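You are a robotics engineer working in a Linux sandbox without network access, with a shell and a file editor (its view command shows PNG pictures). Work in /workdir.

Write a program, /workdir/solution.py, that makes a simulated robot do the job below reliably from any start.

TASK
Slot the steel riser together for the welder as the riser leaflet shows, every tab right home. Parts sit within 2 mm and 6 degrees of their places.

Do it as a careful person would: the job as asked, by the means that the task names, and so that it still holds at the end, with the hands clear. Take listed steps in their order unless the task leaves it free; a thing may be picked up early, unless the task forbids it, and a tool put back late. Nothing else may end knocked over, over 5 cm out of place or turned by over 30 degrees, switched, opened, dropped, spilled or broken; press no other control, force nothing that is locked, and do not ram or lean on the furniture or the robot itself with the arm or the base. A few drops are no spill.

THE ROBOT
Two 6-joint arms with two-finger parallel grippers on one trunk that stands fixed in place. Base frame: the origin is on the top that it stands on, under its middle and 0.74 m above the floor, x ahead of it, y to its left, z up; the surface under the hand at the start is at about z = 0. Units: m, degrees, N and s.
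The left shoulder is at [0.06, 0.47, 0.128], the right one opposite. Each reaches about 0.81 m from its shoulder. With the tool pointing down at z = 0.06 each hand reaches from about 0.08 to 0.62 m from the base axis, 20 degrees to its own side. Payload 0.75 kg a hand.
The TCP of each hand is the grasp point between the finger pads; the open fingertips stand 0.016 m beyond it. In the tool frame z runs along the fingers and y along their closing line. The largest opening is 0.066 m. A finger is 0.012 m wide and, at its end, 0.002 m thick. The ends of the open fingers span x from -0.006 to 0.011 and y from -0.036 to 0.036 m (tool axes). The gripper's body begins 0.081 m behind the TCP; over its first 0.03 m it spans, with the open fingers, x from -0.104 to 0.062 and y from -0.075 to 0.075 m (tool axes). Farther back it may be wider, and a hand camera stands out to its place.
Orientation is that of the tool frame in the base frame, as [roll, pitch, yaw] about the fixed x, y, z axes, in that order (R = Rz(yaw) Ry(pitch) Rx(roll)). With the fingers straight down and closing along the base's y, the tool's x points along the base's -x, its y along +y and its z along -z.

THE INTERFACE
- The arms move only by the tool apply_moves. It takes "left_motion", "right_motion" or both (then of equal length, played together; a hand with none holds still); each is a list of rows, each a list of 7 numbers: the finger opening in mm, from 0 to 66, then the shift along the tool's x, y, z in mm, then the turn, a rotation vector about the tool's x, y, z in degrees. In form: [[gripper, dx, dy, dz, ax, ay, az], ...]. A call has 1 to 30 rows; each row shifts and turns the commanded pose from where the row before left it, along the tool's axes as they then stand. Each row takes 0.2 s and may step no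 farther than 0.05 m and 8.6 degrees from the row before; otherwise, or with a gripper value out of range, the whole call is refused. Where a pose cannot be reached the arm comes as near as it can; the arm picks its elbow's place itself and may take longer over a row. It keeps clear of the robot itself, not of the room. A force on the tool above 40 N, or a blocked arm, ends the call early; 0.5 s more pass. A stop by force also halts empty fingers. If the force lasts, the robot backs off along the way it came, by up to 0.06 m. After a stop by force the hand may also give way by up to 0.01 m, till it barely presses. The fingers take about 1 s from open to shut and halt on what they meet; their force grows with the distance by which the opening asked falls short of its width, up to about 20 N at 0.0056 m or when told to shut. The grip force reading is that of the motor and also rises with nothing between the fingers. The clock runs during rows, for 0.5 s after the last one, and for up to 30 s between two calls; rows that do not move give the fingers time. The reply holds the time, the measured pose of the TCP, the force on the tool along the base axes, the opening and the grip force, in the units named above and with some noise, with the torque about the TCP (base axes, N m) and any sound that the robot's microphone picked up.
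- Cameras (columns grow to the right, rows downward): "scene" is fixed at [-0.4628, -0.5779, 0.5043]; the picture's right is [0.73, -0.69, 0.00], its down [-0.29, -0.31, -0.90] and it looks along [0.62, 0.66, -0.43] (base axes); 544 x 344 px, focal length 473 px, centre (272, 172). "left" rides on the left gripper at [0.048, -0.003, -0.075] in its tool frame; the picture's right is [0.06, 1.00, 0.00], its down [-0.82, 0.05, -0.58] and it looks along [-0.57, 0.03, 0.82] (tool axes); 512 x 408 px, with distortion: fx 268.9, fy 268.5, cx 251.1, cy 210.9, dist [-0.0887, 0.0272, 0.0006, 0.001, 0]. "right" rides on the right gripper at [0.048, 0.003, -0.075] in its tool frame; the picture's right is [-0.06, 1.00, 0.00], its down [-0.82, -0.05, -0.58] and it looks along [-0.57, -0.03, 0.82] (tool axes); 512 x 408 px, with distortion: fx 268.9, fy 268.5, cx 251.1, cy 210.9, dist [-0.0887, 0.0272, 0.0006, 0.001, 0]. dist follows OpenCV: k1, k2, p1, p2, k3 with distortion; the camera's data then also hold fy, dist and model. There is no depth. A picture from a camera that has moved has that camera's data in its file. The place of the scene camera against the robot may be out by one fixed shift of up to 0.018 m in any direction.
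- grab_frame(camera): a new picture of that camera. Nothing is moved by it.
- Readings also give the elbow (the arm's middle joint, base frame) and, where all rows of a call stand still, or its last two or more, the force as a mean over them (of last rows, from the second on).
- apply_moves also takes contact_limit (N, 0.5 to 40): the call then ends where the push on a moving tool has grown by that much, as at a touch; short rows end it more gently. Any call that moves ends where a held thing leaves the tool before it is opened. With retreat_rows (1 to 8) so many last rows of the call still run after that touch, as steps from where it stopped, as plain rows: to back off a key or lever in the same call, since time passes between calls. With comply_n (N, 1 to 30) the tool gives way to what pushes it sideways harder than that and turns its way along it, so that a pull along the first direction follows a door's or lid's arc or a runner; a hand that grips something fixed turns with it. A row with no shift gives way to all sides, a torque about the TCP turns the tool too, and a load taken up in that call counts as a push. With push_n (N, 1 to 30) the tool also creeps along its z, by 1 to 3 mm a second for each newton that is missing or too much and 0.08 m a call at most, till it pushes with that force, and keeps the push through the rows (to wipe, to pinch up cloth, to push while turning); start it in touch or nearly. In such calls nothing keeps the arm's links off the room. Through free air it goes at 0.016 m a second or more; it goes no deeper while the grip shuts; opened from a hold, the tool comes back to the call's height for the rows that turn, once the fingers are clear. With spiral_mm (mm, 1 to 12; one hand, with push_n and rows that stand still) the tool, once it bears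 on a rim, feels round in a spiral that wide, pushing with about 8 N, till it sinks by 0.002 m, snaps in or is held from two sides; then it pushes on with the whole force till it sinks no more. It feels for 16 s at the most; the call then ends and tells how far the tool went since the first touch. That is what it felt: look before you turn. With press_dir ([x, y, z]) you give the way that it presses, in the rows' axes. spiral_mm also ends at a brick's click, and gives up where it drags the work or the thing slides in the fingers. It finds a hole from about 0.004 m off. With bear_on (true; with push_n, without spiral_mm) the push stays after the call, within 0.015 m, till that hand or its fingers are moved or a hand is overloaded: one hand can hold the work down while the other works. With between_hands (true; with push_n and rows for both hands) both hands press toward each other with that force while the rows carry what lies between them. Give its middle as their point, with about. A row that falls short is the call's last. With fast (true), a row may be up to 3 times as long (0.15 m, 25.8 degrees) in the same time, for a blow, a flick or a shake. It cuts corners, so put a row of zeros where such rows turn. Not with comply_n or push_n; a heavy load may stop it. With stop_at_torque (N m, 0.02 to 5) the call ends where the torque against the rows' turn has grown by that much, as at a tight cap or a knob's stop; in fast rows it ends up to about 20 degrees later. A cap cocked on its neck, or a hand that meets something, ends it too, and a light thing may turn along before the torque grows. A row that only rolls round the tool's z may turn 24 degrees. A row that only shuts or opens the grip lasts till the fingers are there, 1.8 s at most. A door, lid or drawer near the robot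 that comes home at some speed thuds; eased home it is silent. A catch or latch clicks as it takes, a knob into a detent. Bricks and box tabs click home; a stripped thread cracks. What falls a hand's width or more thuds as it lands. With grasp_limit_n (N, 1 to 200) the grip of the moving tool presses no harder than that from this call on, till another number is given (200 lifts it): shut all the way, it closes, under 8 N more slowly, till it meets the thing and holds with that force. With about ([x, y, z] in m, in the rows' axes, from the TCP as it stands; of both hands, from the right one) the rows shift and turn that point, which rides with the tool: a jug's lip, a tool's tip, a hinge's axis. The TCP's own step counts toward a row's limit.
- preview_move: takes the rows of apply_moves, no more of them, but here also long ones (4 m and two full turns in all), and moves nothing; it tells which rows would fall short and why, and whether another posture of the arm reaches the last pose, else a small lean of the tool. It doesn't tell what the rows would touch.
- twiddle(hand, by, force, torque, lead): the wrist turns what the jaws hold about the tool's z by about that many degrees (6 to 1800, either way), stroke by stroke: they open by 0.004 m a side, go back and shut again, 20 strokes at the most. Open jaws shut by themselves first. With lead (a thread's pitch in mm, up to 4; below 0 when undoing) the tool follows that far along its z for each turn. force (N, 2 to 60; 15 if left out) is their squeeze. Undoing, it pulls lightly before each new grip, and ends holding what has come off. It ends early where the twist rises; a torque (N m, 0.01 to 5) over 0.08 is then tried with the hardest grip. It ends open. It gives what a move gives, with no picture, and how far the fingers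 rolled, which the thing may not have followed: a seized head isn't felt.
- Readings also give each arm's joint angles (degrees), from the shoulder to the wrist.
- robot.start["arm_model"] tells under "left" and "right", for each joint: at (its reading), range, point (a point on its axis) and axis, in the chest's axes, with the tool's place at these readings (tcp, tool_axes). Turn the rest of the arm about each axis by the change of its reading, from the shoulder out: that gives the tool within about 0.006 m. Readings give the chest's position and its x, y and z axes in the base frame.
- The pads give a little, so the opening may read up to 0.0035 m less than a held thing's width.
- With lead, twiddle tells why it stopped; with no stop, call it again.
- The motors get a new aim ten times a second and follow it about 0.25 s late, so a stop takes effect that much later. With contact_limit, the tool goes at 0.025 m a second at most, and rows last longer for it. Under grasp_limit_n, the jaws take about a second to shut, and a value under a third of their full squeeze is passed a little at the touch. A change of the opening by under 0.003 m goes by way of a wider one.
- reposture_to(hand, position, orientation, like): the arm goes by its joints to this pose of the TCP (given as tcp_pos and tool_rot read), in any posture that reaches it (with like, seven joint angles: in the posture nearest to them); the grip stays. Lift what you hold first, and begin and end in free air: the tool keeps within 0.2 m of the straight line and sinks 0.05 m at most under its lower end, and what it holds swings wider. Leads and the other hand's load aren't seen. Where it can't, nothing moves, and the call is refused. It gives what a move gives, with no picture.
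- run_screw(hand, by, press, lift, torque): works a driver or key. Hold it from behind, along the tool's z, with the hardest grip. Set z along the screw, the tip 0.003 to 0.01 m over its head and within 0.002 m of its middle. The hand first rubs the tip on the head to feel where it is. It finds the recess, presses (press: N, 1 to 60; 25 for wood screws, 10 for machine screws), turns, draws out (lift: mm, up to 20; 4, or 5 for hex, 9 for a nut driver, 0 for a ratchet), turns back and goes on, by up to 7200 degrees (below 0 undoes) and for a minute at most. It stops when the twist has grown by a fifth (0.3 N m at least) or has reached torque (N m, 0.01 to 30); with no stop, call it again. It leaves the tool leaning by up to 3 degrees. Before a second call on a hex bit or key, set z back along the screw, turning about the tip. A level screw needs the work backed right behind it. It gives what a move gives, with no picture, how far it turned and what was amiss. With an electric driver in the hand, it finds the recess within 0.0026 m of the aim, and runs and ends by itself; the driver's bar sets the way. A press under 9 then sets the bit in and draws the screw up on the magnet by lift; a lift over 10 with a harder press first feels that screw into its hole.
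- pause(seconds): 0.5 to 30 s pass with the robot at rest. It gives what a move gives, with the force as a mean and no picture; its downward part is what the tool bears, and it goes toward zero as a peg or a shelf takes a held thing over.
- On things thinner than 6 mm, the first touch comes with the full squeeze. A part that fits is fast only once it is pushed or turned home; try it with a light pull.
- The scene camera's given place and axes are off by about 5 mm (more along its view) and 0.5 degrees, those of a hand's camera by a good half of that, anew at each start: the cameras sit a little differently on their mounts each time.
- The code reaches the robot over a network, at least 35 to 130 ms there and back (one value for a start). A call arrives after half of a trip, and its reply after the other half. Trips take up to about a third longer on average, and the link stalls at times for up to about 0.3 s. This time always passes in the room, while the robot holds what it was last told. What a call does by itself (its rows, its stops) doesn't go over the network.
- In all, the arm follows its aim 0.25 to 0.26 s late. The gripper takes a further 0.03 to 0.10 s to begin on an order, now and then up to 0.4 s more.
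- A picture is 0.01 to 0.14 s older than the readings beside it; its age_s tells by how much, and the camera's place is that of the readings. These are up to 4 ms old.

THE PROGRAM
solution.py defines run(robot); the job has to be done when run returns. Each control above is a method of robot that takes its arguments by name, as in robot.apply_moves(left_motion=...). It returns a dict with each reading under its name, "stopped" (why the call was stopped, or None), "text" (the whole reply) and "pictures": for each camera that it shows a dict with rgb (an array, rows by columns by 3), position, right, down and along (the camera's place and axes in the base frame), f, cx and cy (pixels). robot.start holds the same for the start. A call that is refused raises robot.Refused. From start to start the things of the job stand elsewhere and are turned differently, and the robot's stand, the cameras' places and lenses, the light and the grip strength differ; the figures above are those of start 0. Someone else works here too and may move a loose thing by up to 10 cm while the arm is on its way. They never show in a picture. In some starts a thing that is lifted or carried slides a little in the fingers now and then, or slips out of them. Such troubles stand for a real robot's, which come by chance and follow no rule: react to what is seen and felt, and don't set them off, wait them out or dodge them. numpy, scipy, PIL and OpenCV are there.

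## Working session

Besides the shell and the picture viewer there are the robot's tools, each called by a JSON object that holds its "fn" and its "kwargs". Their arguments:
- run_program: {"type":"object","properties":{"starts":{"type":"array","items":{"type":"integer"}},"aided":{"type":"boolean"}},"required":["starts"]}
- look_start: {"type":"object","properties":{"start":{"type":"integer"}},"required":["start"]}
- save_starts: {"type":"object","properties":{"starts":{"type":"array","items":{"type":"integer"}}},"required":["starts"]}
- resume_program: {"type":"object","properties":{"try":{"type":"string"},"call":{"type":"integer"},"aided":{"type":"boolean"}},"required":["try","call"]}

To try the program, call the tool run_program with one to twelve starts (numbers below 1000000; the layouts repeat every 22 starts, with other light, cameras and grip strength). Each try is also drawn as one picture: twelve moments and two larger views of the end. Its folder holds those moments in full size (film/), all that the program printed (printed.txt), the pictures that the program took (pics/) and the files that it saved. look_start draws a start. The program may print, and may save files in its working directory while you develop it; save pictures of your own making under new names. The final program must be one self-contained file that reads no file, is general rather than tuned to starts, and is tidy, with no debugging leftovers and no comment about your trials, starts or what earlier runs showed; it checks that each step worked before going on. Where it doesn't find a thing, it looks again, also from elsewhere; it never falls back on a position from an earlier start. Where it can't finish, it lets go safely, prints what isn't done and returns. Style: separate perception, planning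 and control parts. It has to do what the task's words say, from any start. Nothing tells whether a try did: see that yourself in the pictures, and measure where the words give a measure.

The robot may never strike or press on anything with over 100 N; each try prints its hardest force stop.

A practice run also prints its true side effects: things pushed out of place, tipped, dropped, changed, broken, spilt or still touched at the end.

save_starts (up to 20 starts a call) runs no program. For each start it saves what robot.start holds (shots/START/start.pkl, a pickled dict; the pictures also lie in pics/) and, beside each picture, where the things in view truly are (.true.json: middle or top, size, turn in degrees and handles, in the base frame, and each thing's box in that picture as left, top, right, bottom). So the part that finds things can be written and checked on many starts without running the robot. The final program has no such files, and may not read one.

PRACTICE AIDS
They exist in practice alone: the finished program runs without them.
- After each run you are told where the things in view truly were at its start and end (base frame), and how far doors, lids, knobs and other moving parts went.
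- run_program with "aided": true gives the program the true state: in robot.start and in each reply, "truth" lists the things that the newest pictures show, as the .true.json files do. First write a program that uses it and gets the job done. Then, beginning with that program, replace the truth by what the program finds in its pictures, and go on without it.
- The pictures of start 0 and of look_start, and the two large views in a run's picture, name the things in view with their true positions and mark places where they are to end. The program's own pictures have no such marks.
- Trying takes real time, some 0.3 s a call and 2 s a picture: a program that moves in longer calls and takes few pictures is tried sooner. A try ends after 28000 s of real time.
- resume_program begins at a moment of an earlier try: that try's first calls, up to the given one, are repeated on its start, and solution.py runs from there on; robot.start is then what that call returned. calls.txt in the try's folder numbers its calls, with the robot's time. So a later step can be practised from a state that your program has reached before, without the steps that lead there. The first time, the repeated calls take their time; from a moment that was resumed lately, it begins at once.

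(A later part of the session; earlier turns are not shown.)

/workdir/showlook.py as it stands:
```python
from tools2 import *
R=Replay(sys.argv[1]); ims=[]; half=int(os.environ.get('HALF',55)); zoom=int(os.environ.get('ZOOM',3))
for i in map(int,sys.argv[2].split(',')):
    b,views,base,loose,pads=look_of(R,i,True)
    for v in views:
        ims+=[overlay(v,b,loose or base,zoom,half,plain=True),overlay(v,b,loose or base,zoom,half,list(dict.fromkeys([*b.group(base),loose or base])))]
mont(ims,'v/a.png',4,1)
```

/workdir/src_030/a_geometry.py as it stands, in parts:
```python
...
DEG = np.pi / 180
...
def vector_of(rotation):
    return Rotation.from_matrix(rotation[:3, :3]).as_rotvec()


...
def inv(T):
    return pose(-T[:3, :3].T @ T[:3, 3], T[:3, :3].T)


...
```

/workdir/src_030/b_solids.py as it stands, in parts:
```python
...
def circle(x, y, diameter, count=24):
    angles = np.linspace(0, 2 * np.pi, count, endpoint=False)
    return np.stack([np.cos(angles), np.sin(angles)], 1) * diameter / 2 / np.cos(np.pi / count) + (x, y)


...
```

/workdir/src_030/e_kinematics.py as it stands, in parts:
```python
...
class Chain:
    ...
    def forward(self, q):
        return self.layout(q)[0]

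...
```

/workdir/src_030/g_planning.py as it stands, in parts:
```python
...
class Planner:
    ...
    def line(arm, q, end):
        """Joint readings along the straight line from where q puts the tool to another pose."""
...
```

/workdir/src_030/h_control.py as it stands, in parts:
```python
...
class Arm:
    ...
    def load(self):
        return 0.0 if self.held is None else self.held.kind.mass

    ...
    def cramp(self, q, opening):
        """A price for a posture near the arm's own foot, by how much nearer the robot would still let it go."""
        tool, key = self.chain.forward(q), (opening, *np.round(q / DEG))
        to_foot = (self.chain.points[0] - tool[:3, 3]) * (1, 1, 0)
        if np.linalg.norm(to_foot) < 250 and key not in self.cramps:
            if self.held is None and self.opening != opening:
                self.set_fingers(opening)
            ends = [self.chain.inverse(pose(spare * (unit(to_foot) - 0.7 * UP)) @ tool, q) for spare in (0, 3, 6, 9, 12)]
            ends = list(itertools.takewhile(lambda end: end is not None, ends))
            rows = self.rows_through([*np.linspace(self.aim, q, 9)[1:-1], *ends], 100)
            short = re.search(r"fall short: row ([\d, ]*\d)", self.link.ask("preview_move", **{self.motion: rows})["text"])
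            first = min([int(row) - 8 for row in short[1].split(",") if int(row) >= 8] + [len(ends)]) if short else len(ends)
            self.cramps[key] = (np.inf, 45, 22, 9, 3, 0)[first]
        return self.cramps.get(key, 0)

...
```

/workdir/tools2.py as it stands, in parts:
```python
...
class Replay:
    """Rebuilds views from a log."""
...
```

```bash
cd /workdir && awk '/PICK.*tall boss/{f=1} f' runs/030_start33/ex.txt | cut -c1-260 | head -75; echo; awk '/PICK.*tall boss/{f=1} f' runs/030_start23/ex.txt | cut -c1-260 | head -22;  head -12 runs/030_start38/ex.txt | cut -c1-260
```

```text
PICK [671s #602] tall boss right [ 111.8 -283.8   15.5] seat table [ -20. -187.   15.] lean 0 width 30 price 47
  look 67 [678s #604] 0.73 0.73 h1 cam 0.3 moved (0.1 0.5 -0.5 | -0.1 -0.5 0.0) cpu 0.1
    creep 2.2,-3.4,-3.4/1.5 -0.1,-0.8,0.0/0.5
  look 68 [680s #607] 0.72 0.72 h1 cam 0.2 moved (-0.0 0.1 0.8 | -0.0 0.3 -0.0) cpu 0.1
    creep -0.3,0.2,1.0/0.3 -0.1,0.7,0.4/0.4 -0.2,1.0,0.9/0.5 0.5,0.4,0.3/0.6 0.7,0.1,0.3/0.5 0.8,-0.1,0.9/0.4 0.9,1.2,0.8/0.3 0.5,0.3,1.1/0.5
  take [688s #616] width 28.5 (0.2 0.0 1.1 | 0.0 0.3 0.0)
    creep -0.2,1.0,1.3/0.4 -0.0,1.0,0.9/0.8 -0.6,-1.1,-1.3/0.1
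SETDOWN [692s #620] [ -20. -187.   15.] 90.0
    creep 1.7,-1.5,-1.2/0.5 -0.8,2.6,1.5/0.3 -0.2,-0.5,0.8/0.3
STOP [709s #637] apply_moves stopped in row 1 (right hand): the force on the tool passed its limit at 40 N (the readings are from after the stop); the commanded pose is now the measured one ["right joints allow a turn about the tool's z of: [160.0, -190.0]", '
TROUBLE [710s #637] the right arm was stopped: stopped in row 1 (right hand): the force on the tool passed its limit at 40 N (the readings are from after the stop); the commanded pose is now the measured one
    sink True 0.2,0.8,15.1f0 0.0,0.7,12.5f3 0.4,-0.5,11.1f4 -0.0,-0.1,9.3f3 -0.0,-0.1,9.1f12 -0.2,0.1,9.0f16 -0.7,1.1,8.7f21 -0.6,1.3,8.4f19 -0.5,1.6,7.1f19 -0.7,1.9,4.2f16 -0.5,2.2,3.6f18 -0.6,1.9,2.5f15 -0.7,1.1,0.4f3
    creep -2.7,-3.4,-3.3/0.1 -1.9,-2.3,-0.9/0.1 -0.8,-1.6,-0.6/0.1
    creep -3.6,12.4,13.6/0.2 -1.4,4.4,3.7/0.4 -0.1,1.1,-0.3/0.5
SETDOWN [719s #647] [ -11.6 -190.    15. ] 90.0
    creep 0.3,0.4,1.1/0.6 0.6,0.5,1.3/0.5 0.3,0.3,1.5/0.4
    sink False -0.1,-0.4,15.7f0 0.0,-0.0,13.7f-1 -0.4,0.9,11.9f0 -0.2,-0.5,10.3f0 -0.6,-0.1,8.3f-1 -0.4,-0.5,6.6f1 -0.2,-0.1,4.3f0 -0.1,0.2,3.2f0 0.9,-0.1,2.1f-1 0.4,-0.1,0.3f5
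    creep -1.0,2.1,2.4/0.5 -0.2,1.2,-0.8/0.4 -0.1,1.4,0.0/0.8
PICK [741s #666] tall boss right [ -11.6 -190.    15. ] seat sole plate [ 0.  0. 68.] lean 42 width 30 price 21
  look 69 [749s #669] 0.76 0.76 h1 cam 0.6 moved (-0.2 -1.0 1.5 | 0.4 0.3 0.0) cpu 0.1
    creep -0.1,-0.8,0.4/0.2 -1.2,-0.5,1.8/0.2 -0.2,-0.6,1.7/0.2
  look 70 [752s #673] 0.72 0.72 h1 cam 0.3 moved (0.1 0.1 0.0 | -0.3 0.1 0.0) cpu 0.1
    creep -0.5,-0.6,0.0/0.2 -0.4,-0.6,0.9/0.2 -0.7,-1.0,0.6/0.2 -0.2,0.2,1.0/0.2 -0.8,-0.1,1.0/0.3 -0.4,-0.7,1.1/0.2 -0.7,-0.1,-0.2/0.3
  take [760s #681] width 28.5 (0.4 0.0 0.3 | 0.0 0.3 0.0)
    creep 0.5,-1.1,-2.2/0.4 0.3,-0.5,-0.7/0.3 0.4,0.2,-1.6/0.3
PLACE [763s #685]
  look 71 [788s #691] 0.74 0.77 h3 cam 0.3 0.9 slip (-0.2 0.1 0.1 | 0.1 -0.4 -0.1) seat (4.8 7.4 24.5 | 1.1 0.2 0.5) cpu 1.5
    creep -0.8,-1.6,-6.9/1.1 0.9,-1.0,-4.0/0.6 0.3,-1.9,-3.6/0.8
  look 72 [792s #696] 0.74 0.76 h3 cam 0.5 0.4 slip (0.0 0.0 0.0 | 0.0 0.0 -0.0) seat (-3.0 0.3 18.6 | 0.2 0.7 -0.2) cpu 1.8
    sink False -1.0,-1.1,5.8f10 -1.5,-0.2,2.9f12 -1.5,-0.1,0.7f11
  look 73 [797s #701] 0.75 0.80 h2 cam 0.5 0.4 slip (0.0 0.0 0.0 | -0.0 0.0 0.0) seat (-0.2 1.6 11.8 | -0.1 0.3 0.1) cpu 1.3
    creep -1.9,0.5,-0.9/0.5 -0.6,0.3,-1.2/0.5 -0.8,-1.4,-2.4/0.9 0.6,0.3,1.1/0.9 0.1,0.2,1.1/0.6 -0.3,0.1,1.0/0.4
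  look 74 [804s #709] 0.74 0.81 h1 cam 0.2 0.2 slip (0.0 -0.0 -0.1 | 0.0 0.0 -0.0) seat (-0.7 0.4 12.2 | -0.5 -0.2 0.0) cpu 0.8
    sink True -1.3,0.5,13.5f7 1.7,0.1,9.7f7 0.7,0.9,9.1f7 -0.3,-0.7,6.2f6 -0.1,-0.4,2.7f8 -0.1,0.0,2.2f9 0.1,0.7,2.2f11 0.1,0.7,2.1f12 0.2,0.8,2.1f12 0.1,0.7,2.0f9 0.1,0.7,1.9f12
  look 75 [814s #722] 0.76 0.79 h1 cam 0.6 0.6 slip (-0.3 0.0 0.5 | 0.0 0.3 -0.0) seat (0.1 -0.1 0.6 | -0.1 -0.1 0.0) cpu 0.8
    creep -0.5,1.5,1.6/0.3 -0.6,1.5,-0.5/0.2 1.1,0.0,-0.5/0.3
  look 76 [821s #730] 0.93 0.77 h1 cam 0.9 0.2 seat (0.6 0.1 0.4 | -0.3 0.1 0.4) cpu 0.8
HOME [821s #730] tall boss [0.6 0.4 0.3]
PICK [821s #730] brass pilot right [ 282.2 -248.3   11.5] seat sole plate [ 0.  0. 88.] lean 0 width 18 price 13
  look 77 [828s #732] 0.41 0.41 h1 cam 0.5 moved (-2.0 -0.1 0.0 | -0.2 0.0 -0.3) cpu 0.1
TROUBLE [828s #732] the brass pilot is not where it was
    creep 0.7,0.4,0.4/0.4 0.6,-0.9,0.8/0.5 -0.2,-1.8,0.4/0.6
    creep -0.7,-0.8,-0.8/0.1 -0.2,-0.2,-1.4/0.1 -0.0,0.2,-0.8/0.1
STOCK 1 [858s #751] 4 views [ 282.2 -248.3   20. ] found [(' pilot', [282.0, -249.0, 11.0], 0, False)] missing [] cpu 6
PICK [858s #751] brass pilot right [ 282.1 -249.    10.5] seat sole plate [ 0.  0. 88.] lean 0 width 18 price 13
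  look 78 [870s #753] 0.81 0.81 h1 cam 0.2 moved (0.3 0.3 0.1 | -0.2 -0.1 -0.2) cpu 0.1
    creep -0.5,1.0,2.5/0.3 -1.4,-0.1,2.8/0.2 -0.4,0.2,0.2/0.3
  look 79 [872s #757] 0.70 0.70 h1 cam 0.5 moved (-0.1 0.1 0.2 | -0.2 -0.0 -0.2) cpu 0.1
    creep 0.4,0.6,0.9/0.5 -0.2,-0.2,1.2/0.5 0.1,0.0,0.6/0.6 0.1,0.2,0.8/0.5 -0.5,-0.2,1.3/0.6 -0.1,0.1,1.3/0.7 -0.3,-0.0,0.3/0.6
  take [880s #765] width 16.3 (0.0 0.0 0.2 | 0.0 -0.2 0.0)
    creep -0.7,-0.8,-1.3/0.3 1.2,-0.1,-1.0/0.3 0.5,-0.5,-0.6/0.3
PLACE [883s #769]
  look 80 [895s #774] 0.86 0.79 h3 cam 0.4 1.1 slip (-0.2 0.1 -0.3 | 0.1 0.4 -0.0) seat (3.4 2.7 36.8 | -0.4 0.6 0.0) cpu 2.4
    creep 2.6,0.2,-6.9/1.1 -0.3,0.4,-2.8/0.6
  look 81 [899s #778] 0.85 0.72 h3 cam 0.4 0.5 slip (0.0 0.0 -0.1 | 0.0 0.2 -0.0) seat (0.5 0.6 22.2 | 0.2 0.8 0.1) cpu 1.9
    sink False -0.1,-0.7,5.5f-0 -0.3,0.0,1.5f1 -0.2,0.1,-1.2f0
  look 82 [904s #783] 0.85 0.76 h3 cam 0.2 0.2 slip (-0.0 -0.0 0.0 | 0.0 0.1 -0.0) seat (0.8 0.1 13.5 | 0.2 -0.3 0.1) cpu 1.7
    sink True 0.2,-0.6,11.4f0 0.2,-0.3,10.1f-4 0.4,-0.2,9.3f-1 0.5,0.1,6.3f-0 0.3,0.2,4.7f1 0.4,-0.1,3.1f7 0.3,0.1,3.1f9 0.3,0.2,3.1f10 0.4,0.4,3.1f11
  look 83 [914s #794] 0.84 0.76 h3 cam 0.6 0.5 slip (-0.1 -0.1 0.1 | -0.4 1.0 0.0) seat (0.5 -0.0 1.2 | 0.5 0.1 0.1) cpu 2.3
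    creep 0.4,-0.6,-5.0/0.2 0.3,-0.3,-1.6/0.2 0.3,0.2,1.4/0.1
  look 84 [923s #802] 0.84 0.82 h2 cam 0.5 0.2 seat (0.4 0.3 0.8 | -0.5 -0.0 0.0) cpu 1.4
HOME [923s #802] brass pilot [0.5 0.8 0.5]
  look 85 [934s #805] 0.79 0.81 h1 cam 0.6 moved (0.1 0.4 0.1 | 0.0 0.1 -0.2) cpu 0.4
AMISS [934s #805] 1 []
  look 86 [939s #809] 0.79 0.74 h1 cam 0.8 0.6 moved (-0.0 -0.5 -0.1 | -0.0 0.0 0.1) cpu 0.8
AMISS [939s #809] 2 []
END [945s #811] real 1449

PICK [606s #591] tall boss right [ -16.3 -173.1    9.8] seat sole plate [ 0.  0. 68.] lean 0 width 30 price 10
  look 67 [617s #593] 0.83 0.83 h1 cam 0.2 moved (0.5 0.7 -0.1 | -0.2 -0.0 1.6) cpu 0.1
    creep -0.6,0.2,1.1/0.4 -0.2,-0.8,1.2/0.7
  look 68 [618s #596] 0.84 0.84 h1 cam 0.1 moved (0.2 0.0 -0.0 | -0.1 0.2 -0.6) cpu 0.1
    creep 0.9,0.4,0.8/0.2 0.2,1.1,1.0/0.5 0.4,0.6,0.9/0.5 0.4,-0.2,-0.1/0.5 -0.3,-0.1,1.5/0.5 -0.2,0.3,-0.5/0.5
  take [625s #603] width 29.2 (0.2 0.0 -0.4 | 0.0 0.2 0.0)
    creep -0.3,0.8,2.1/0.2 -0.3,0.8,-0.2/0.2 -0.2,0.1,-0.4/0.3
PLACE [628s #607]
STOP [632s #609] apply_moves stopped in row 7 (right hand): the held thing left the tool; the commanded pose is now the measured one ["right joints allow a turn about the tool's z of: [160.0, -180.0]", 'stopped in row 7 (right hand): the held thing left the to
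TROUBLE [634s #609] the right arm was stopped: stopped in row 7 (right hand): the held thing left the tool; the commanded pose is now the measured one
    creep 3.7,0.7,16.6/1.4 6.5,0.6,0.8/1.2 3.4,1.0,-0.8/0.7
STOCK 1 [656s #623] 4 views [   5.5 -173.2  126.2] found [('l boss', [-19.0, -175.0, 9.0], 0, False)] missing [] cpu 3
PICK [656s #623] tall boss right [ -18.9 -175.     8.5] seat sole plate [ 0.  0. 68.] lean 0 width 30 price 10
  look 69 [666s #625] 0.87 0.87 h1 cam 0.8 moved (0.3 0.3 0.4 | 0.1 -0.2 -0.1) cpu 0.1
    creep -0.4,-0.4,2.2/0.3 -0.2,0.3,3.1/0.3 -0.2,0.4,2.4/0.3 -0.0,0.0,0.1/0.2
  look 70 [670s #630] 0.84 0.84 h1 cam 0.2 moved (0.0 0.1 -0.1 | 0.1 -0.0 -0.8) cpu 0.1
    creep 0.2,0.0,0.5/0.3 0.0,0.7,1.2/0.2 -0.3,-0.0,1.2/0.2 0.1,-0.3,0.8/0.3 -0.2,0.5,1.0/0.3
  take [675s #636] width 29.0 (0.5 0.0 1.0 | 0.0 0.1 0.0)
    creep 0.7,0.0,-1.7/0.3 -1.0,-0.1,-0.8/0.2 -0.4,0.4,-1.1/0.2
PLACE [678s #640]
  look 71 [692s #645] 0.82 0.77 h3 cam 0.7 0.8 slip (-0.5 0.1 -0.9 | -0.0 -0.1 0.0) seat (-1.1 0.9 28.3 | 0.3 0.9 -0.1) cpu 2.1
    creep 0.9,-0.7,-4.6/0.7 0.5,0.1,-0.1/0.1
STOCK 0 [59s #46] 12 views None found [('eaflet', [309.0, 54.0, 2.0], 1, False), ('e rack', [131.0, 286.0, 1.0], 0, False), ('h rack', [128.0, -177.0, 0.0], 0, False), (' plate', [124.0, 355.0, 17.0], 0, False), (' plate', [128.0, 309.0, 17.0], 0, False), ('ss
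PICK [59s #46] short bush right [  -8.  -137.1   11.1] seat sole plate [-74.   0.   0.] lean 0 width 26 price 9
STOP [59s #47] apply_moves None ["right hand out of reach, approached as far as the arm can: row 6 (row 6: the arm would meet the robot's body; short by 0.006 m and 1.0 degrees)", "right joints allow a turn about the tool's z of: [0.0, -150.0]"]
  look 0 [91s #48] 0.80 0.80 h1 cam 0.6 moved (0.2 0.2 0.3 | 0.1 -0.2 -0.0) cpu 0.1
STOP [91s #49] apply_moves None ["right hand out of reach, approached as far as the arm can: row 1 (row 1: the arm would meet the robot's body; short by 0.011 m and 1.0 degrees)", "right joints allow a turn about the tool's z of: [0.0, -150.0]"]
    creep 0.6,-0.3,3.6/1.1 0.7,-2.2,-5.1/1.7 -0.4,0.1,0.4/0.6 -0.7,-0.8,0.4/0.6
  look 1 [94s #53] 0.83 0.83 h1 cam 0.2 moved (-0.0 0.0 -0.1 | -0.1 0.1 -0.4) cpu 0.1
    creep -0.2,0.2,0.4/0.5 -0.2,0.4,0.6/0.6 -0.1,-0.3,1.0/0.4 0.8,-0.2,0.4/0.5 0.7,-0.3,0.1/0.2
  take [100s #59] width 24.5 (-0.6 0.0 0.1 | 0.0 0.0 0.0)
    creep -0.3,-1.1,-1.0/0.3 -0.6,0.6,-1.3/0.3 0.6,-0.2,-0.5/0.2
PLACE [103s #63]
  look 2 [114s #67] 0.78 0.68 h3 cam 0.3 0.4 slip (-0.2 0.0 0.5 | 0.0 0.1 -0.0) seat (-0.1 3.3 31.4 | -0.0 1.0 0.4) cpu 0.8
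```

View /workdir/runs/030_start33/film.png

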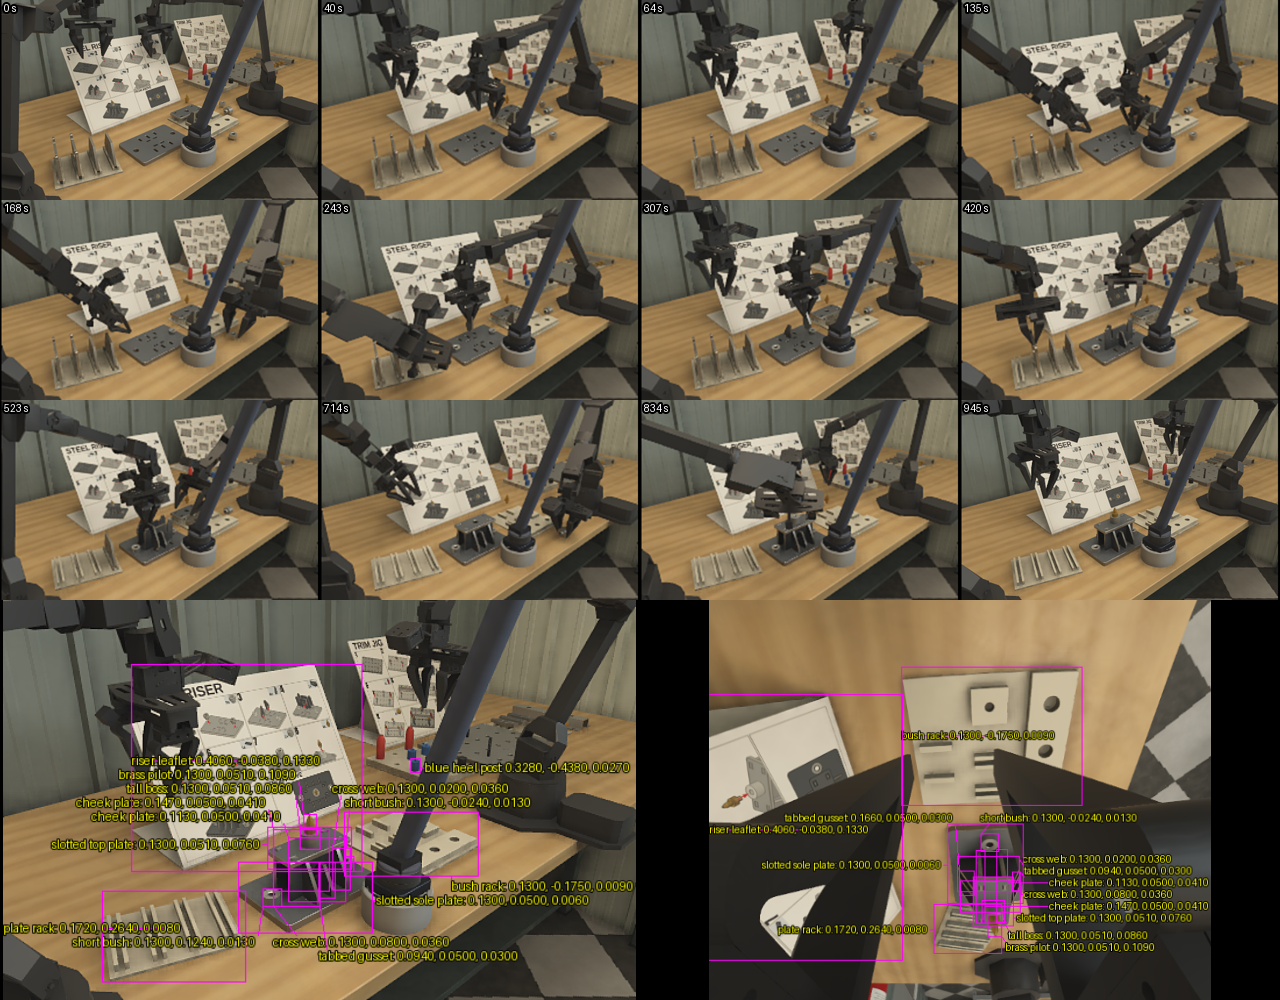

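```bash
cd /workdir && cat > n23.py <<'EOF'
import pickle,numpy as np,sys
np.set_printoptions(precision=2,suppress=True,linewidth=170)
for run,lo in (('030_start38',50),('030_start6',50),('030_start33',50),('030_start23',50)):
    D=pickle.load(open(f'runs/{run}/log.pkl','rb'))
    for side in ('left','right'):
      for name,sel in (('before',lambda m:lo<m['call']<600),('late',lambda m:m['call']>660)):
        M=[m for m in D['moves'] if m['side']==side and m['by']=='follow' and sel(m)]
        if len(M)<3: continue
        L=np.degrees([m['aims'][-1]-m['q'] for m in M])
        print(run,side,name,len(M),'mean',L.mean(0),'sd',L.std(0))
D=pickle.load(open(f'runs/030_start38/log.pkl','rb'))
for m in D['moves']:
    if m['side']=='right' and m['by']=='follow' and m['call']>50: print(m['call'],m['load'],np.degrees(m['aims'][-1]-m['q']),m['tool'][:3,3].round(),np.degrees(m['q'][5]).round())
EOF
python n23.py; HALF=60 ZOOM=4 python showlook.py runs/030_start33 77,78
```

```text
030_start38 left before 26 mean [-0.42  0.14 -0.17  0.6  -0.24 -0.6 ] sd [0.39 0.74 0.53 0.53 0.42 0.64]
030_start38 left late 3 mean [-0.31  1.37 -0.75  0.31 -0.03 -0.58] sd [0.25 0.67 0.29 0.06 0.27 0.11]
030_start38 right before 24 mean [ 0.13 -0.88 -0.15 -0.1   0.06 -0.22] sd [0.18 0.7  0.56 0.32 0.41 0.38]
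030_start38 right late 6 mean [ 0.08 -0.63 -0.14 -0.29  0.01 -0.24] sd [0.27 0.33 0.56 0.4  0.4  0.41]
030_start6 left before 23 mean [-0.19 -0.27 -0.42  0.29  0.62 -0.14] sd [0.48 0.74 0.71 0.47 0.67 0.71]
030_start6 left late 3 mean [ 0.36  0.25 -1.25  0.42  1.07  0.03] sd [0.23 0.02 0.37 0.92 0.44 1.17]
030_start6 right before 26 mean [-0.18  0.87 -2.01  0.4   0.79 -0.22] sd [0.62 0.81 1.25 0.43 1.04 0.85]
030_start6 right late 4 mean [ 1.46  1.13 -5.39  0.64  2.97  1.01] sd [0.82 1.11 1.63 2.09 1.24 3.34]
030_start33 left before 24 mean [ 0.28  0.18 -0.65  0.45  0.2   0.29] sd [0.42 0.51 0.63 0.51 0.49 0.7 ]
030_start33 left late 7 mean [-0.43 -0.36 -0.34  0.37  0.28 -0.45] sd [0.34 0.45 0.5  0.45 0.49 0.55]
030_start33 right before 27 mean [ 0.01  0.75 -2.83  0.37  1.57  0.41] sd [0.5  0.94 2.11 1.55 1.27 1.9 ]
030_start33 right late 18 mean [ 0.28 -0.29  0.53 -0.5  -0.62  0.48] sd [0.35 0.6  0.63 0.41 0.41 0.38]
030_start23 left before 23 mean [ 0.15 -0.26 -0.53  0.87  0.11 -0.16] sd [0.45 0.55 0.75 0.29 0.41 0.46]
030_start23 left late 7 mean [ 0.13 -0.53 -0.15  0.23 -0.24  0.46] sd [0.38 0.66 0.3  0.61 0.24 0.8 ]
030_start23 right before 28 mean [-0.6  -0.71 -1.61  0.75  1.26 -0.49] sd [0.48 0.78 1.42 0.74 1.03 1.06]
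030_start23 right late 6 mean [ 0.19 -0.32 -0.98 -0.47  0.25 -0.01] sd [0.21 0.56 0.57 0.17 0.5  0.31]
63 0.05 [ 0.02 -1.24 -1.06 -0.1   0.59 -0.21] [  -8. -136.  118.] -17.0
64 0.05 [ 0.17 -0.34  0.38 -0.17 -0.5  -0.1 ] [124. -23.  64.] -8.0
96 0.0 [-0.1  -1.58 -0.86 -0.14  0.41 -0.24] [128. -25.  76.] -8.0
99 0.0 [-0.01 -0.74 -0.01 -0.55  0.51 -0.35] [ 168. -262.  230.] -27.0
122 0.0 [ 0.22 -0.01  0.17  0.71 -0.74 -0.5 ] [167. -50.  93.] -88.0
158 0.0 [ 0.1  -0.09  0.13 -0.13  0.04 -0.24] [ 126. -158.  118.] 78.0
175 0.06 [ 0.26 -1.28 -0.78 -0.35  0.5  -0.1 ] [ 127. -160.   89.] 77.0
177 0.06 [ 0.3  -0.72  0.82 -0.16 -0.57  0.  ] [161.  46.  79.] 80.0
208 0.0 [ 0.38 -2.41 -0.11 -0.33 -0.07 -0.24] [159.  48.  99.] 80.0
211 0.0 [ 0.27 -1.6   0.49 -0.17 -0.25 -0.43] [ 121. -116.  121.] -100.0
228 0.06 [ 0.21 -1.5  -0.81 -0.05  0.54 -0.28] [ 120. -115.   89.] -99.0
229 0.06 [ 0.41 -0.67 -0.31 -0.2   0.1   0.25] [101.  48.  82.] 86.0
263 0.0 [ 0.1  -2.45 -0.04 -0.16 -0.03 -0.25] [101.  47.  99.] 85.0
288 0.0 [ 0.15 -0.88  0.12 -0.35  0.61 -0.23] [ 168. -262.  233.] -27.0
290 0.0 [ 0.04 -0.43  0.37  0.21 -0.07 -0.33] [209. -56.  90.] -107.0
344 0.0 [ 0.5  -1.17  0.4  -0.57  0.13  0.19] [ 168. -262.  236.] -27.0
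346 0.0 [ 0.07 -0.27  0.05 -0.07 -0.29  0.2 ] [ 228. -108.  103.] -104.0
404 0.0 [ 0.32 -0.28  0.2   0.85 -0.07 -1.8 ] [  88. -118.  100.] 72.0
482 0.0 [ 0.01 -0.21 -1.    0.15  0.4   0.02] [226. -23.  99.] -106.0
541 0.0 [ 0.14 -0.35  0.62 -0.16 -0.67 -0.22] [ 194. -155.  102.] -22.0
557 0.39 [-0.26 -1.73 -0.89 -0.13  0.39 -0.23] [ 194. -158.   68.] -22.0
559 0.39 [-0.09 -0.67 -0.86  0.05  0.3  -0.16] [127.  50. 118.] -7.0
592 0.0 [ 0.14 -0.38 -0.72 -0.1   0.45  0.19] [128.  50. 130.] -7.0
597 0.0 [-0.19 -0.02  0.09 -0.39 -0.35 -0.13] [ 260. -360.   94.] -8.0
613 0.11 [-0.38 -0.94 -1.1  -0.26  0.51 -0.42] [ 263. -360.   64.] -8.0
614 0.11 [ 0.22 -0.71 -0.23 -0.38 -0.14 -0.02] [131.  51. 127.] -7.0
645 0.0 [ 0.12 -0.42 -0.48 -0.19  0.15 -0.15] [128.  51. 140.] -7.0
650 0.0 [-0.6  -0.77  0.45 -0.15 -0.2  -0.56] [ 114. -293.   99.] 7.0
669 0.035 [-0.19 -0.94 -0.57 -0.25  0.3  -0.57] [ 115. -293.   63.] 3.0
670 0.035 [ 0.28 -0.81  0.12 -0.35 -0.2   0.15] [132.  52. 148.] 7.0
701 0.0 [ 0.37 -0.83  0.27 -0.15 -0.09 -0.23] [129.  52. 165.] 8.0
705 0.0 [ 0.24 -0.31  0.75 -0.91 -0.72  0.38] [  53. -105.   95.] 68.0
708 0.0 [-0.37 -0.05 -0.64  0.43  0.34 -0.86] [ 195. -111.   91.] -87.0
712 0.0 [ 0.14 -0.83 -0.81 -0.52  0.43 -0.3 ] [ 168. -261.  234.] -27.0
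```

View /workdir/v/a.png

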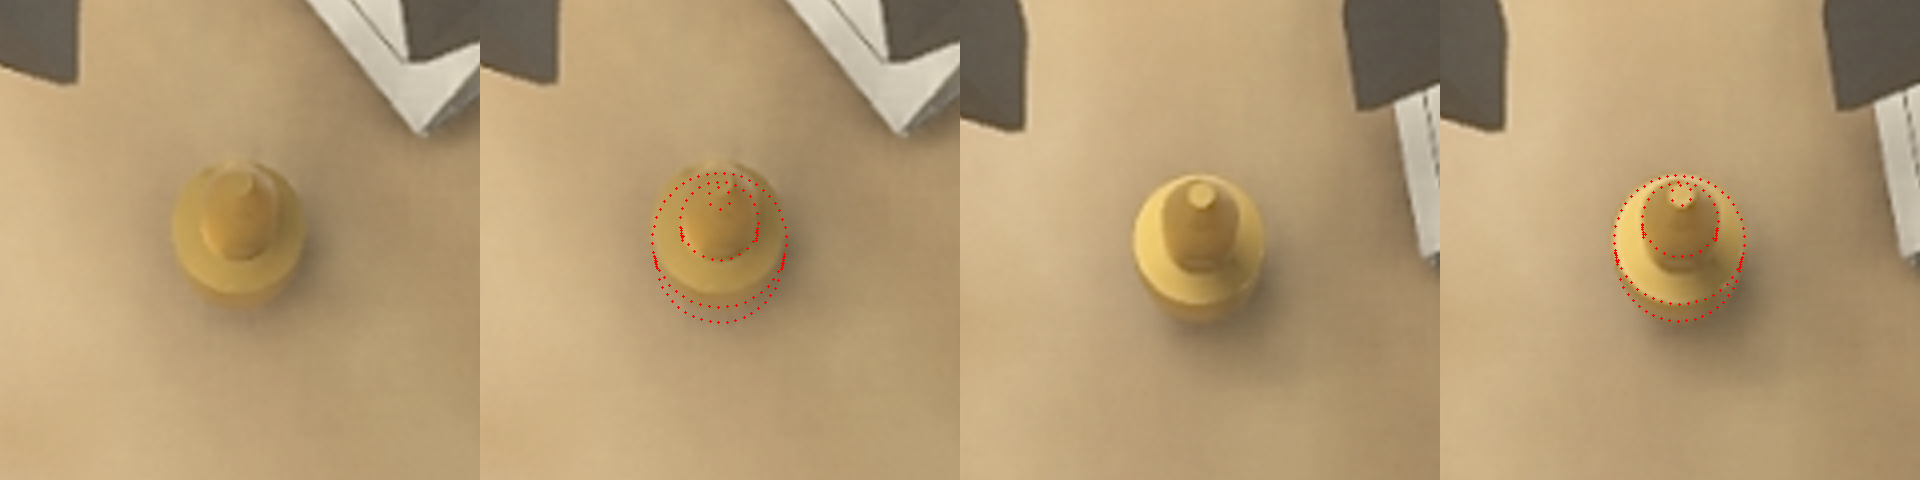

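```bash
cd /workdir && cat > n24.py <<'EOF'
from tools2 import *
R=Replay(sys.argv[1]); side=sys.argv[2]; a=R.arms[side]
last=None; out=[]
for m in R.moves:
    if m['side']!=side: continue
    A,Q=a.chain.forward(m['aims'][-1]),a.chain.forward(m['q'])
    d=(A[:3,3]-Q[:3,3]); r=vector_of(A@inv(Q))/DEG
    out.append((m['call'],m['by'],m['tag'],m['load'],d,r,len(m['aims']),Q[:3,3]))
for k,o in enumerate(out):
    if o[1]=='follow' or k and np.abs(o[4]-out[k-1][4]).max()>6: print(o[0],o[1][:6],o[2][:12],o[3],o[6],'d',o[4].round(1),'r',o[5].round(1),'at',o[7].round())
EOF
python n24.py runs/030_start6 right
```

```text
3 follow survey 0.0 3 d [-2.8 -3.   2.9] r [ 0.1  0.  -0.1] at [ 260. -149.  265.]
4 follow survey 0.0 12 d [-1.3 -0.6 -1.4] r [-0.   0.2  0.2] at [ 170. -261.  232.]
26 follow survey 0.0 4 d [-0.2  2.4  1.5] r [-0.2  0.4 -0.4] at [ 130. -118.  219.]
28 follow survey 0.0 3 d [-4.1 -0.4 -2.4] r [-0.   0.9 -0.6] at [136. -48. 104.]
30 follow survey 0.0 5 d [-0.5  0.2  3. ] r [ 0.9  0.5 -0.4] at [132. -97.  98.]
32 follow survey 0.0 9 d [-1.5  3.3  0.6] r [ 0.1  0.6 -0. ] at [117. -12. 120.]
34 follow survey 0.0 16 d [-0.3 -0.8  6.1] r [0.9 0.4 0.1] at [155. -17. 119.]
36 follow survey 0.0 8 d [ 0.1 -3.2 -1.3] r [-0.8  0.6 -0.5] at [ 131. -306.  199.]
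38 follow survey 0.0 10 d [0.5 4.3 1.6] r [ 0.2  0.4 -0.1] at [ 165. -184.  186.]
40 follow survey 0.0 4 d [-4.4 -2.3 -1.7] r [-0.6  0.8  0. ] at [ 163. -329.  196.]
42 follow survey 0.0 10 d [-0.1 -1.8 -0.8] r [-0.7  0.8  0.4] at [  47. -347.  195.]
44 follow survey 0.0 3 d [1.8 6.  0.3] r [0.6 0.8 0.1] at [  52. -232.  188.]
46 follow survey 0.0 3 d [2.2 1.  4.2] r [0.6 0.2 0. ] at [ 162. -268.  234.]
49 follow pick short b 0.0 6 d [-0.4  1.3 -3.9] r [-0.6  0.8  0.1] at [ -24. -257.   93.]
61 nudge pick short b 0.05 1 d [-2.6  6.7  3.9] r [0.7 1.4 0.1] at [ -26. -253.   37.]
64 follow pick short b 0.05 1 d [-2.8  5.7  4.5] r [ 0.6  1.4 -0.2] at [ -28. -254.   65.]
65 follow place short  0.05 16 d [ 0.7  1.1 -9. ] r [-0.4  0.8 -0.4] at [141. -80.  70.]
73 nudge place short  0.05 1 d [ 1.4 -0.1 -8.7] r [-0.3  0.8 -0.3] at [138. -77.  56.]
93 ease place short  0.05 1 d [ 3.   4.3 -1.9] r [0.6 0.4 0.1] at [137. -77.  33.]
95 nudge place short  0.0 1 d [3.6 6.8 4.5] r [1.4 0.1 0.2] at [137. -77.  37.]
98 follow place short  0.0 2 d [2.2 5.3 5.3] r [1.3 0.1 0.3] at [137. -78.  80.]
101 follow pick short b 0.0 21 d [ 1.8  0.7 -7.6] r [-0.7  0.3 -0.1] at [ 347. -350.   97.]
114 nudge pick short b 0.05 1 d [6.9 2.2 3.2] r [ 0.  -1.2 -0. ] at [ 346. -350.   33.]
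117 follow pick short b 0.05 1 d [6.9 1.3 3.8] r [ 0.  -1.2 -0.3] at [ 346. -350.   63.]
119 follow place short  0.05 28 d [ 1.7  1.7 -7.5] r [-0.1  0.6 -0.2] at [135.  70.  65.]
123 nudge place short  0.05 1 d [2.2 3.4 9.2] r [1.6 0.5 0.1] at [139.  69.  54.]
127 nudge place short  0.05 1 d [ 1.1  2.8 -4.4] r [0.  0.5 0.1] at [137.  69.  54.]
133 nudge place short  0.05 1 d [2.3 3.4 7.9] r [ 1.4  0.4 -0.2] at [140.  72.  46.]
136 nudge place short  0.05 1 d [ 1.6  2.1 -4.5] r [-0.   0.6 -0.2] at [138.  69.  39.]
145 ease place short  0.05 1 d [2.8 4.2 4.1] r [ 1.   0.3 -0. ] at [138.  70.  36.]
147 nudge place short  0.0 1 d [ 3.2  6.4 17.4] r [ 1.9  0.2 -0. ] at [138.  70.  38.]
150 follow place short  0.0 2 d [ 3.   6.1 18.2] r [1.9 0.4 0.2] at [136.  64.  78.]
153 follow pick gusset 0.0 10 d [3.9 3.4 2.6] r [ 0.4  0.5 -0.2] at [ 104. -204.  123.]
168 nudge pick gusset 0.06 1 d [ 4.  11.4  9.4] r [1.4 0.4 0. ] at [ 107. -200.   62.]
171 follow pick gusset 0.06 1 d [3.7 8.6 8. ] r [1.  0.6 0.3] at [ 107. -200.   92.]
172 follow place gusset 0.06 15 d [ 3.9  2.7 -2.9] r [-0.2  0.6 -0.1] at [169. -10.  82.]
177 nudge place gusset 0.06 1 d [ 2.5  5.  10.7] r [ 1.2  0.1 -0.1] at [170.  -9.  74.]
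178 nudge place gusset 0.06 1 d [2.1 6.3 2.7] r [ 0.3  0.4 -0.1] at [171.  -5.  80.]
181 nudge place gusset 0.06 1 d [ 1.7  4.6 12.2] r [ 1.3  0.2 -0.2] at [169.  -8.  75.]
182 nudge place gusset 0.06 1 d [ 1.3  3.7 -3.1] r [-0.4  0.6 -0.2] at [169.  -8.  74.]
200 ease place gusset 0.06 1 d [2.3 6.3 6.7] r [ 0.9  0.3 -0.2] at [170.  -7.  54.]
202 nudge place gusset 0.0 1 d [ 2.4  6.9 14.3] r [ 1.   0.2 -0.1] at [170.  -6.  60.]
205 follow place gusset 0.0 2 d [ 3.   8.6 17.7] r [ 1.5  0.3 -0.1] at [167. -16.  93.]
208 follow pick gusset 0.0 25 d [1.5 5.  5.8] r [0.5 0.6 0.5] at [  97. -162.  120.]
221 nudge pick gusset 0.06 1 d [ 2.9 12.5 12.7] r [1.8 0.3 0.1] at [  99. -155.   61.]
224 follow pick gusset 0.06 1 d [ 1.9  9.8 11.2] r [0.9 0.4 0.1] at [  99. -156.   91.]
226 follow place gusset 0.06 33 d [ 3.3  6.5 -1.5] r [-0.3  0.7 -0.2] at [108. -15.  81.]
234 nudge place gusset 0.06 1 d [1.8 6.7 8.7] r [1.1 0.5 0.1] at [110.  -6.  76.]
236 nudge place gusset 0.06 1 d [ 1.7  6.4 -1.7] r [-0.4  0.7  0.1] at [110.  -9.  68.]
253 ease place gusset 0.06 1 d [3.1 9.9 8.8] r [ 1.1  0.5 -0.1] at [110.  -7.  54.]
258 follow place gusset 0.0 2 d [ 2.5 10.2 15.4] r [1.5 0.4 0.2] at [107. -13.  95.]
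282 follow place cheek  0.0 12 d [4.3 7.1 0.9] r [-0.5  0.6  0.2] at [ 158. -277.  234.]
284 follow place cheek  0.0 15 d [ 2.7  7.3 -3.1] r [-0.4  0.5 -0.6] at [ 197. -153.  120.]
340 follow place cheek  0.0 8 d [ 3.3 11.3  1.4] r [-0.   0.1  0.3] at [ 264. -131.  189.]
397 follow place cross  0.0 24 d [ 4.6  4.7 -2. ] r [-0.3  0.6  0.1] at [ 119. -109.   99.]
474 follow place cross  0.0 8 d [6.  9.6 7.8] r [ 0.  -0.2 -0.2] at [ 159. -277.  235.]
476 follow place cross  0.0 13 d [ 3.3  7.2 -3.3] r [-0.7  0.5 -0.6] at [ 122. -171.  101.]
535 follow pick top pla 0.0 7 d [3.5 9.6 3.8] r [-0.4  0.3 -0.1] at [ 174. -192.   96.]
547 nudge pick top pla 0.39 1 d [ 3.1 13.4 11.8] r [ 1.4 -0.2 -0. ] at [ 172. -193.   39.]
550 follow pick top pla 0.39 1 d [ 2.7 12.8 12. ] r [ 1.  -0.2  0. ] at [ 170. -198.   67.]
551 follow place top pl 0.39 12 d [1.4 9.2 9.4] r [ 0.7  0.4 -0.2] at [132. -10. 114.]
578 ease place top pl 0.39 1 d [ 0.5  8.7 12.1] r [ 0.9  0.2 -0. ] at [137.  -4.  92.]
580 nudge place top pl 0.0 1 d [ 0.6  8.9 20.3] r [ 1.1  0.2 -0. ] at [137.  -4.  96.]
583 follow place top pl 0.0 2 d [ 1.6  9.9 23.5] r [ 1.5  0.4 -0.3] at [136. -12. 125.]
588 follow pick tall bo 0.0 9 d [-0.4  7.2  8.9] r [-0.3 -0.1 -0.2] at [ 227. -348.   90.]
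602 nudge pick tall bo 0.11 1 d [ 3.4 10.6 13.2] r [-0.1 -0.5 -0.1] at [ 227. -342.   36.]
605 follow pick tall bo 0.11 1 d [ 4.3 10.1 14.4] r [-0.1 -0.4  0.1] at [ 225. -347.   61.]
606 follow place tall b 0.11 19 d [ 1.6 11.3 10.3] r [ 0.2  0.5 -0.3] at [124. -11. 130.]
616 nudge place tall b 0.11 1 d [ 1.1  8.5 13.7] r [ 0.6  0.3 -0.1] at [138.  -5. 119.]
617 nudge place tall b 0.11 1 d [0.9 9.1 5.5] r [-0.2  0.5 -0.2] at [138.  -5. 117.]
630 nudge place tall b 0.11 1 d [-1.8  6.8 -1.6] r [-1.   0.7 -0.4] at [138.  -4. 105.]
633 ease place tall b 0.11 1 d [-0.4 10.3 13.1] r [ 0.4  0.6 -0.2] at [138.  -4. 105.]
635 nudge place tall b 0.0 1 d [-0.1 11.5 20.3] r [ 1.4  0.4 -0.1] at [138.  -4. 109.]
638 follow place tall b 0.0 2 d [-0.9 11.  22.5] r [1.5 0.3 0.1] at [136. -13. 135.]
641 follow pick brass p 0.0 18 d [-1.9  9.9  5.2] r [-0.6  0.4 -0.1] at [ 241. -118.   83.]
655 nudge pick brass p 0.035 1 d [ 0.7 14.9 19.4] r [ 1.  -0.4 -0.2] at [ 242. -111.   34.]
658 follow pick brass p 0.035 1 d [-1.1 12.2 17.3] r [ 0.7 -0.   0.1] at [ 240. -115.   59.]
659 follow place brass  0.035 21 d [-2.  15.4 11.6] r [ 0.6  0.3 -0.1] at [130. -15. 146.]
663 nudge place brass  0.035 1 d [-1.6 10.8 19.2] r [ 1.1  0.5 -0.3] at [135.  -8. 143.]
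664 nudge place brass  0.035 1 d [-2.2 14.3 11.7] r [ 0.2  0.5 -0.1] at [138.  -5. 146.]
669 nudge place brass  0.035 1 d [-2.1 10.4 21.5] r [ 1.2  0.2 -0.2] at [137.  -4. 137.]
673 nudge place brass  0.035 1 d [-1.7 11.6  8.7] r [-0.3  0.6 -0.2] at [138.  -4. 133.]
685 ease place brass  0.035 1 d [-2.7 14.  17.9] r [ 0.8  0.3 -0. ] at [137.  -4. 121.]
687 nudge place brass  0.0 1 d [-2.4 15.  28.7] r [1.5 0.1 0. ] at [137.  -4. 124.]
689 nudge place brass  0.0 1 d [-3.9 15.9 18.4] r [0.2 0.5 0.1] at [136.  -5. 138.]
690 follow place brass  0.0 2 d [-3.3 14.7 28.9] r [1.6 0.2 0.1] at [134. -17. 146.]
694 follow inspect 0.0 7 d [-8.  12.7 15.8] r [0.1 0.5 0.5] at [  77. -162.   81.]
698 follow inspect 0.0 10 d [ 0.5 16.1 16.5] r [ 0.1  0.1 -0.1] at [ 189. -154.   91.]
702 follow inspect 0.0 7 d [-1.2 16.4 19.9] r [-0.  -0.3 -0.3] at [ 163. -285.  229.]
```

```bash
cd /workdir && cat plot.py | head -30; cat > n25.py <<'EOF'
from tools2 import *
ims=[]
for run in sys.argv[2:]:
    R=Replay(run); side=sys.argv[1]; a=R.arms[side]
    im=np.full((240,1800,3),255,np.uint8)
    for z in range(-20,41,10): cv2.line(im,(0,160-4*z),(1800,160-4*z),(200,200,200) if z else (0,0,0))
    M=[m for m in R.moves if m['side']==side]
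    for k,m in enumerate(M):
        A,Q=a.chain.forward(m['aims'][-1]),a.chain.forward(m['q']); d=(A[:3,3]-Q[:3,3])
        x=int(k*4.2)+5
        if m['by']=='ease': cv2.line(im,(x,0),(x,240),(0,200,255))
        if m['by']=='set_fingers': cv2.line(im,(x,0),(x,240),(220,220,220))
        for v,c in zip(d,((0,0,255),(0,160,0),(255,0,0))): cv2.circle(im,(x,int(160-4*v)),3 if m['by']=='follow' else 1,c,-1)
    cv2.putText(im,run,(5,15),0,0.5,(0,0,0)); ims.append(im)
cv2.imwrite('v/a.png',np.vstack(ims))
EOF
python n25.py right runs/030_start6 runs/030_start33 runs/030_start38 runs/030_start8 runs/030_start12
```

```text
import numpy as np,cv2
COL=dict(b=(255,0,0),g=(0,150,0),r=(0,0,255),k=(0,0,0),m=(200,0,200),c=(200,180,0))
def panel(series,title='',w=330,h=240):
    im=np.full((h,w,3),255,np.uint8); X=np.concatenate([s[0] for s in series]); Y=np.concatenate([s[1] for s in series])
    x0,x1,y0,y1=X.min(),X.max()+1e-9,Y.min(),Y.max()+1e-9
    px=lambda x,y:np.stack([42+(np.asarray(x)-x0)/(x1-x0)*(w-50),h-20-(np.asarray(y)-y0)/(y1-y0)*(h-42)],-1).round().astype(np.int32)
    for f in (0,.25,.5,.75,1):
        y=y0+f*(y1-y0); p=px(x0,y); cv2.line(im,(42,int(p[1])),(w-8,int(p[1])),(225,225,225)); cv2.putText(im,f'{y:.2f}',(0,int(p[1])+4),0,0.36,(0,0,0))
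    for f in (0,.5,1):
        x=x0+f*(x1-x0); p=px(x,y0); cv2.putText(im,f'{x:.2f}',(int(p[0])-22,h-4),0,0.36,(0,0,0))
    for x,y,st in series:
        P=px(x,y)
        if '-' in st: cv2.polylines(im,[P],False,COL[st[0]],1,cv2.LINE_AA)
        if '.' in st:
            for p in P: cv2.circle(im,tuple(map(int,p)),2,COL[st[0]],-1)
    cv2.putText(im,title,(45,13),0,0.45,(0,0,0)); return im
def save(rows,f='v/a.png'): cv2.imwrite(f,np.vstack([np.hstack(r) for r in rows]))
```

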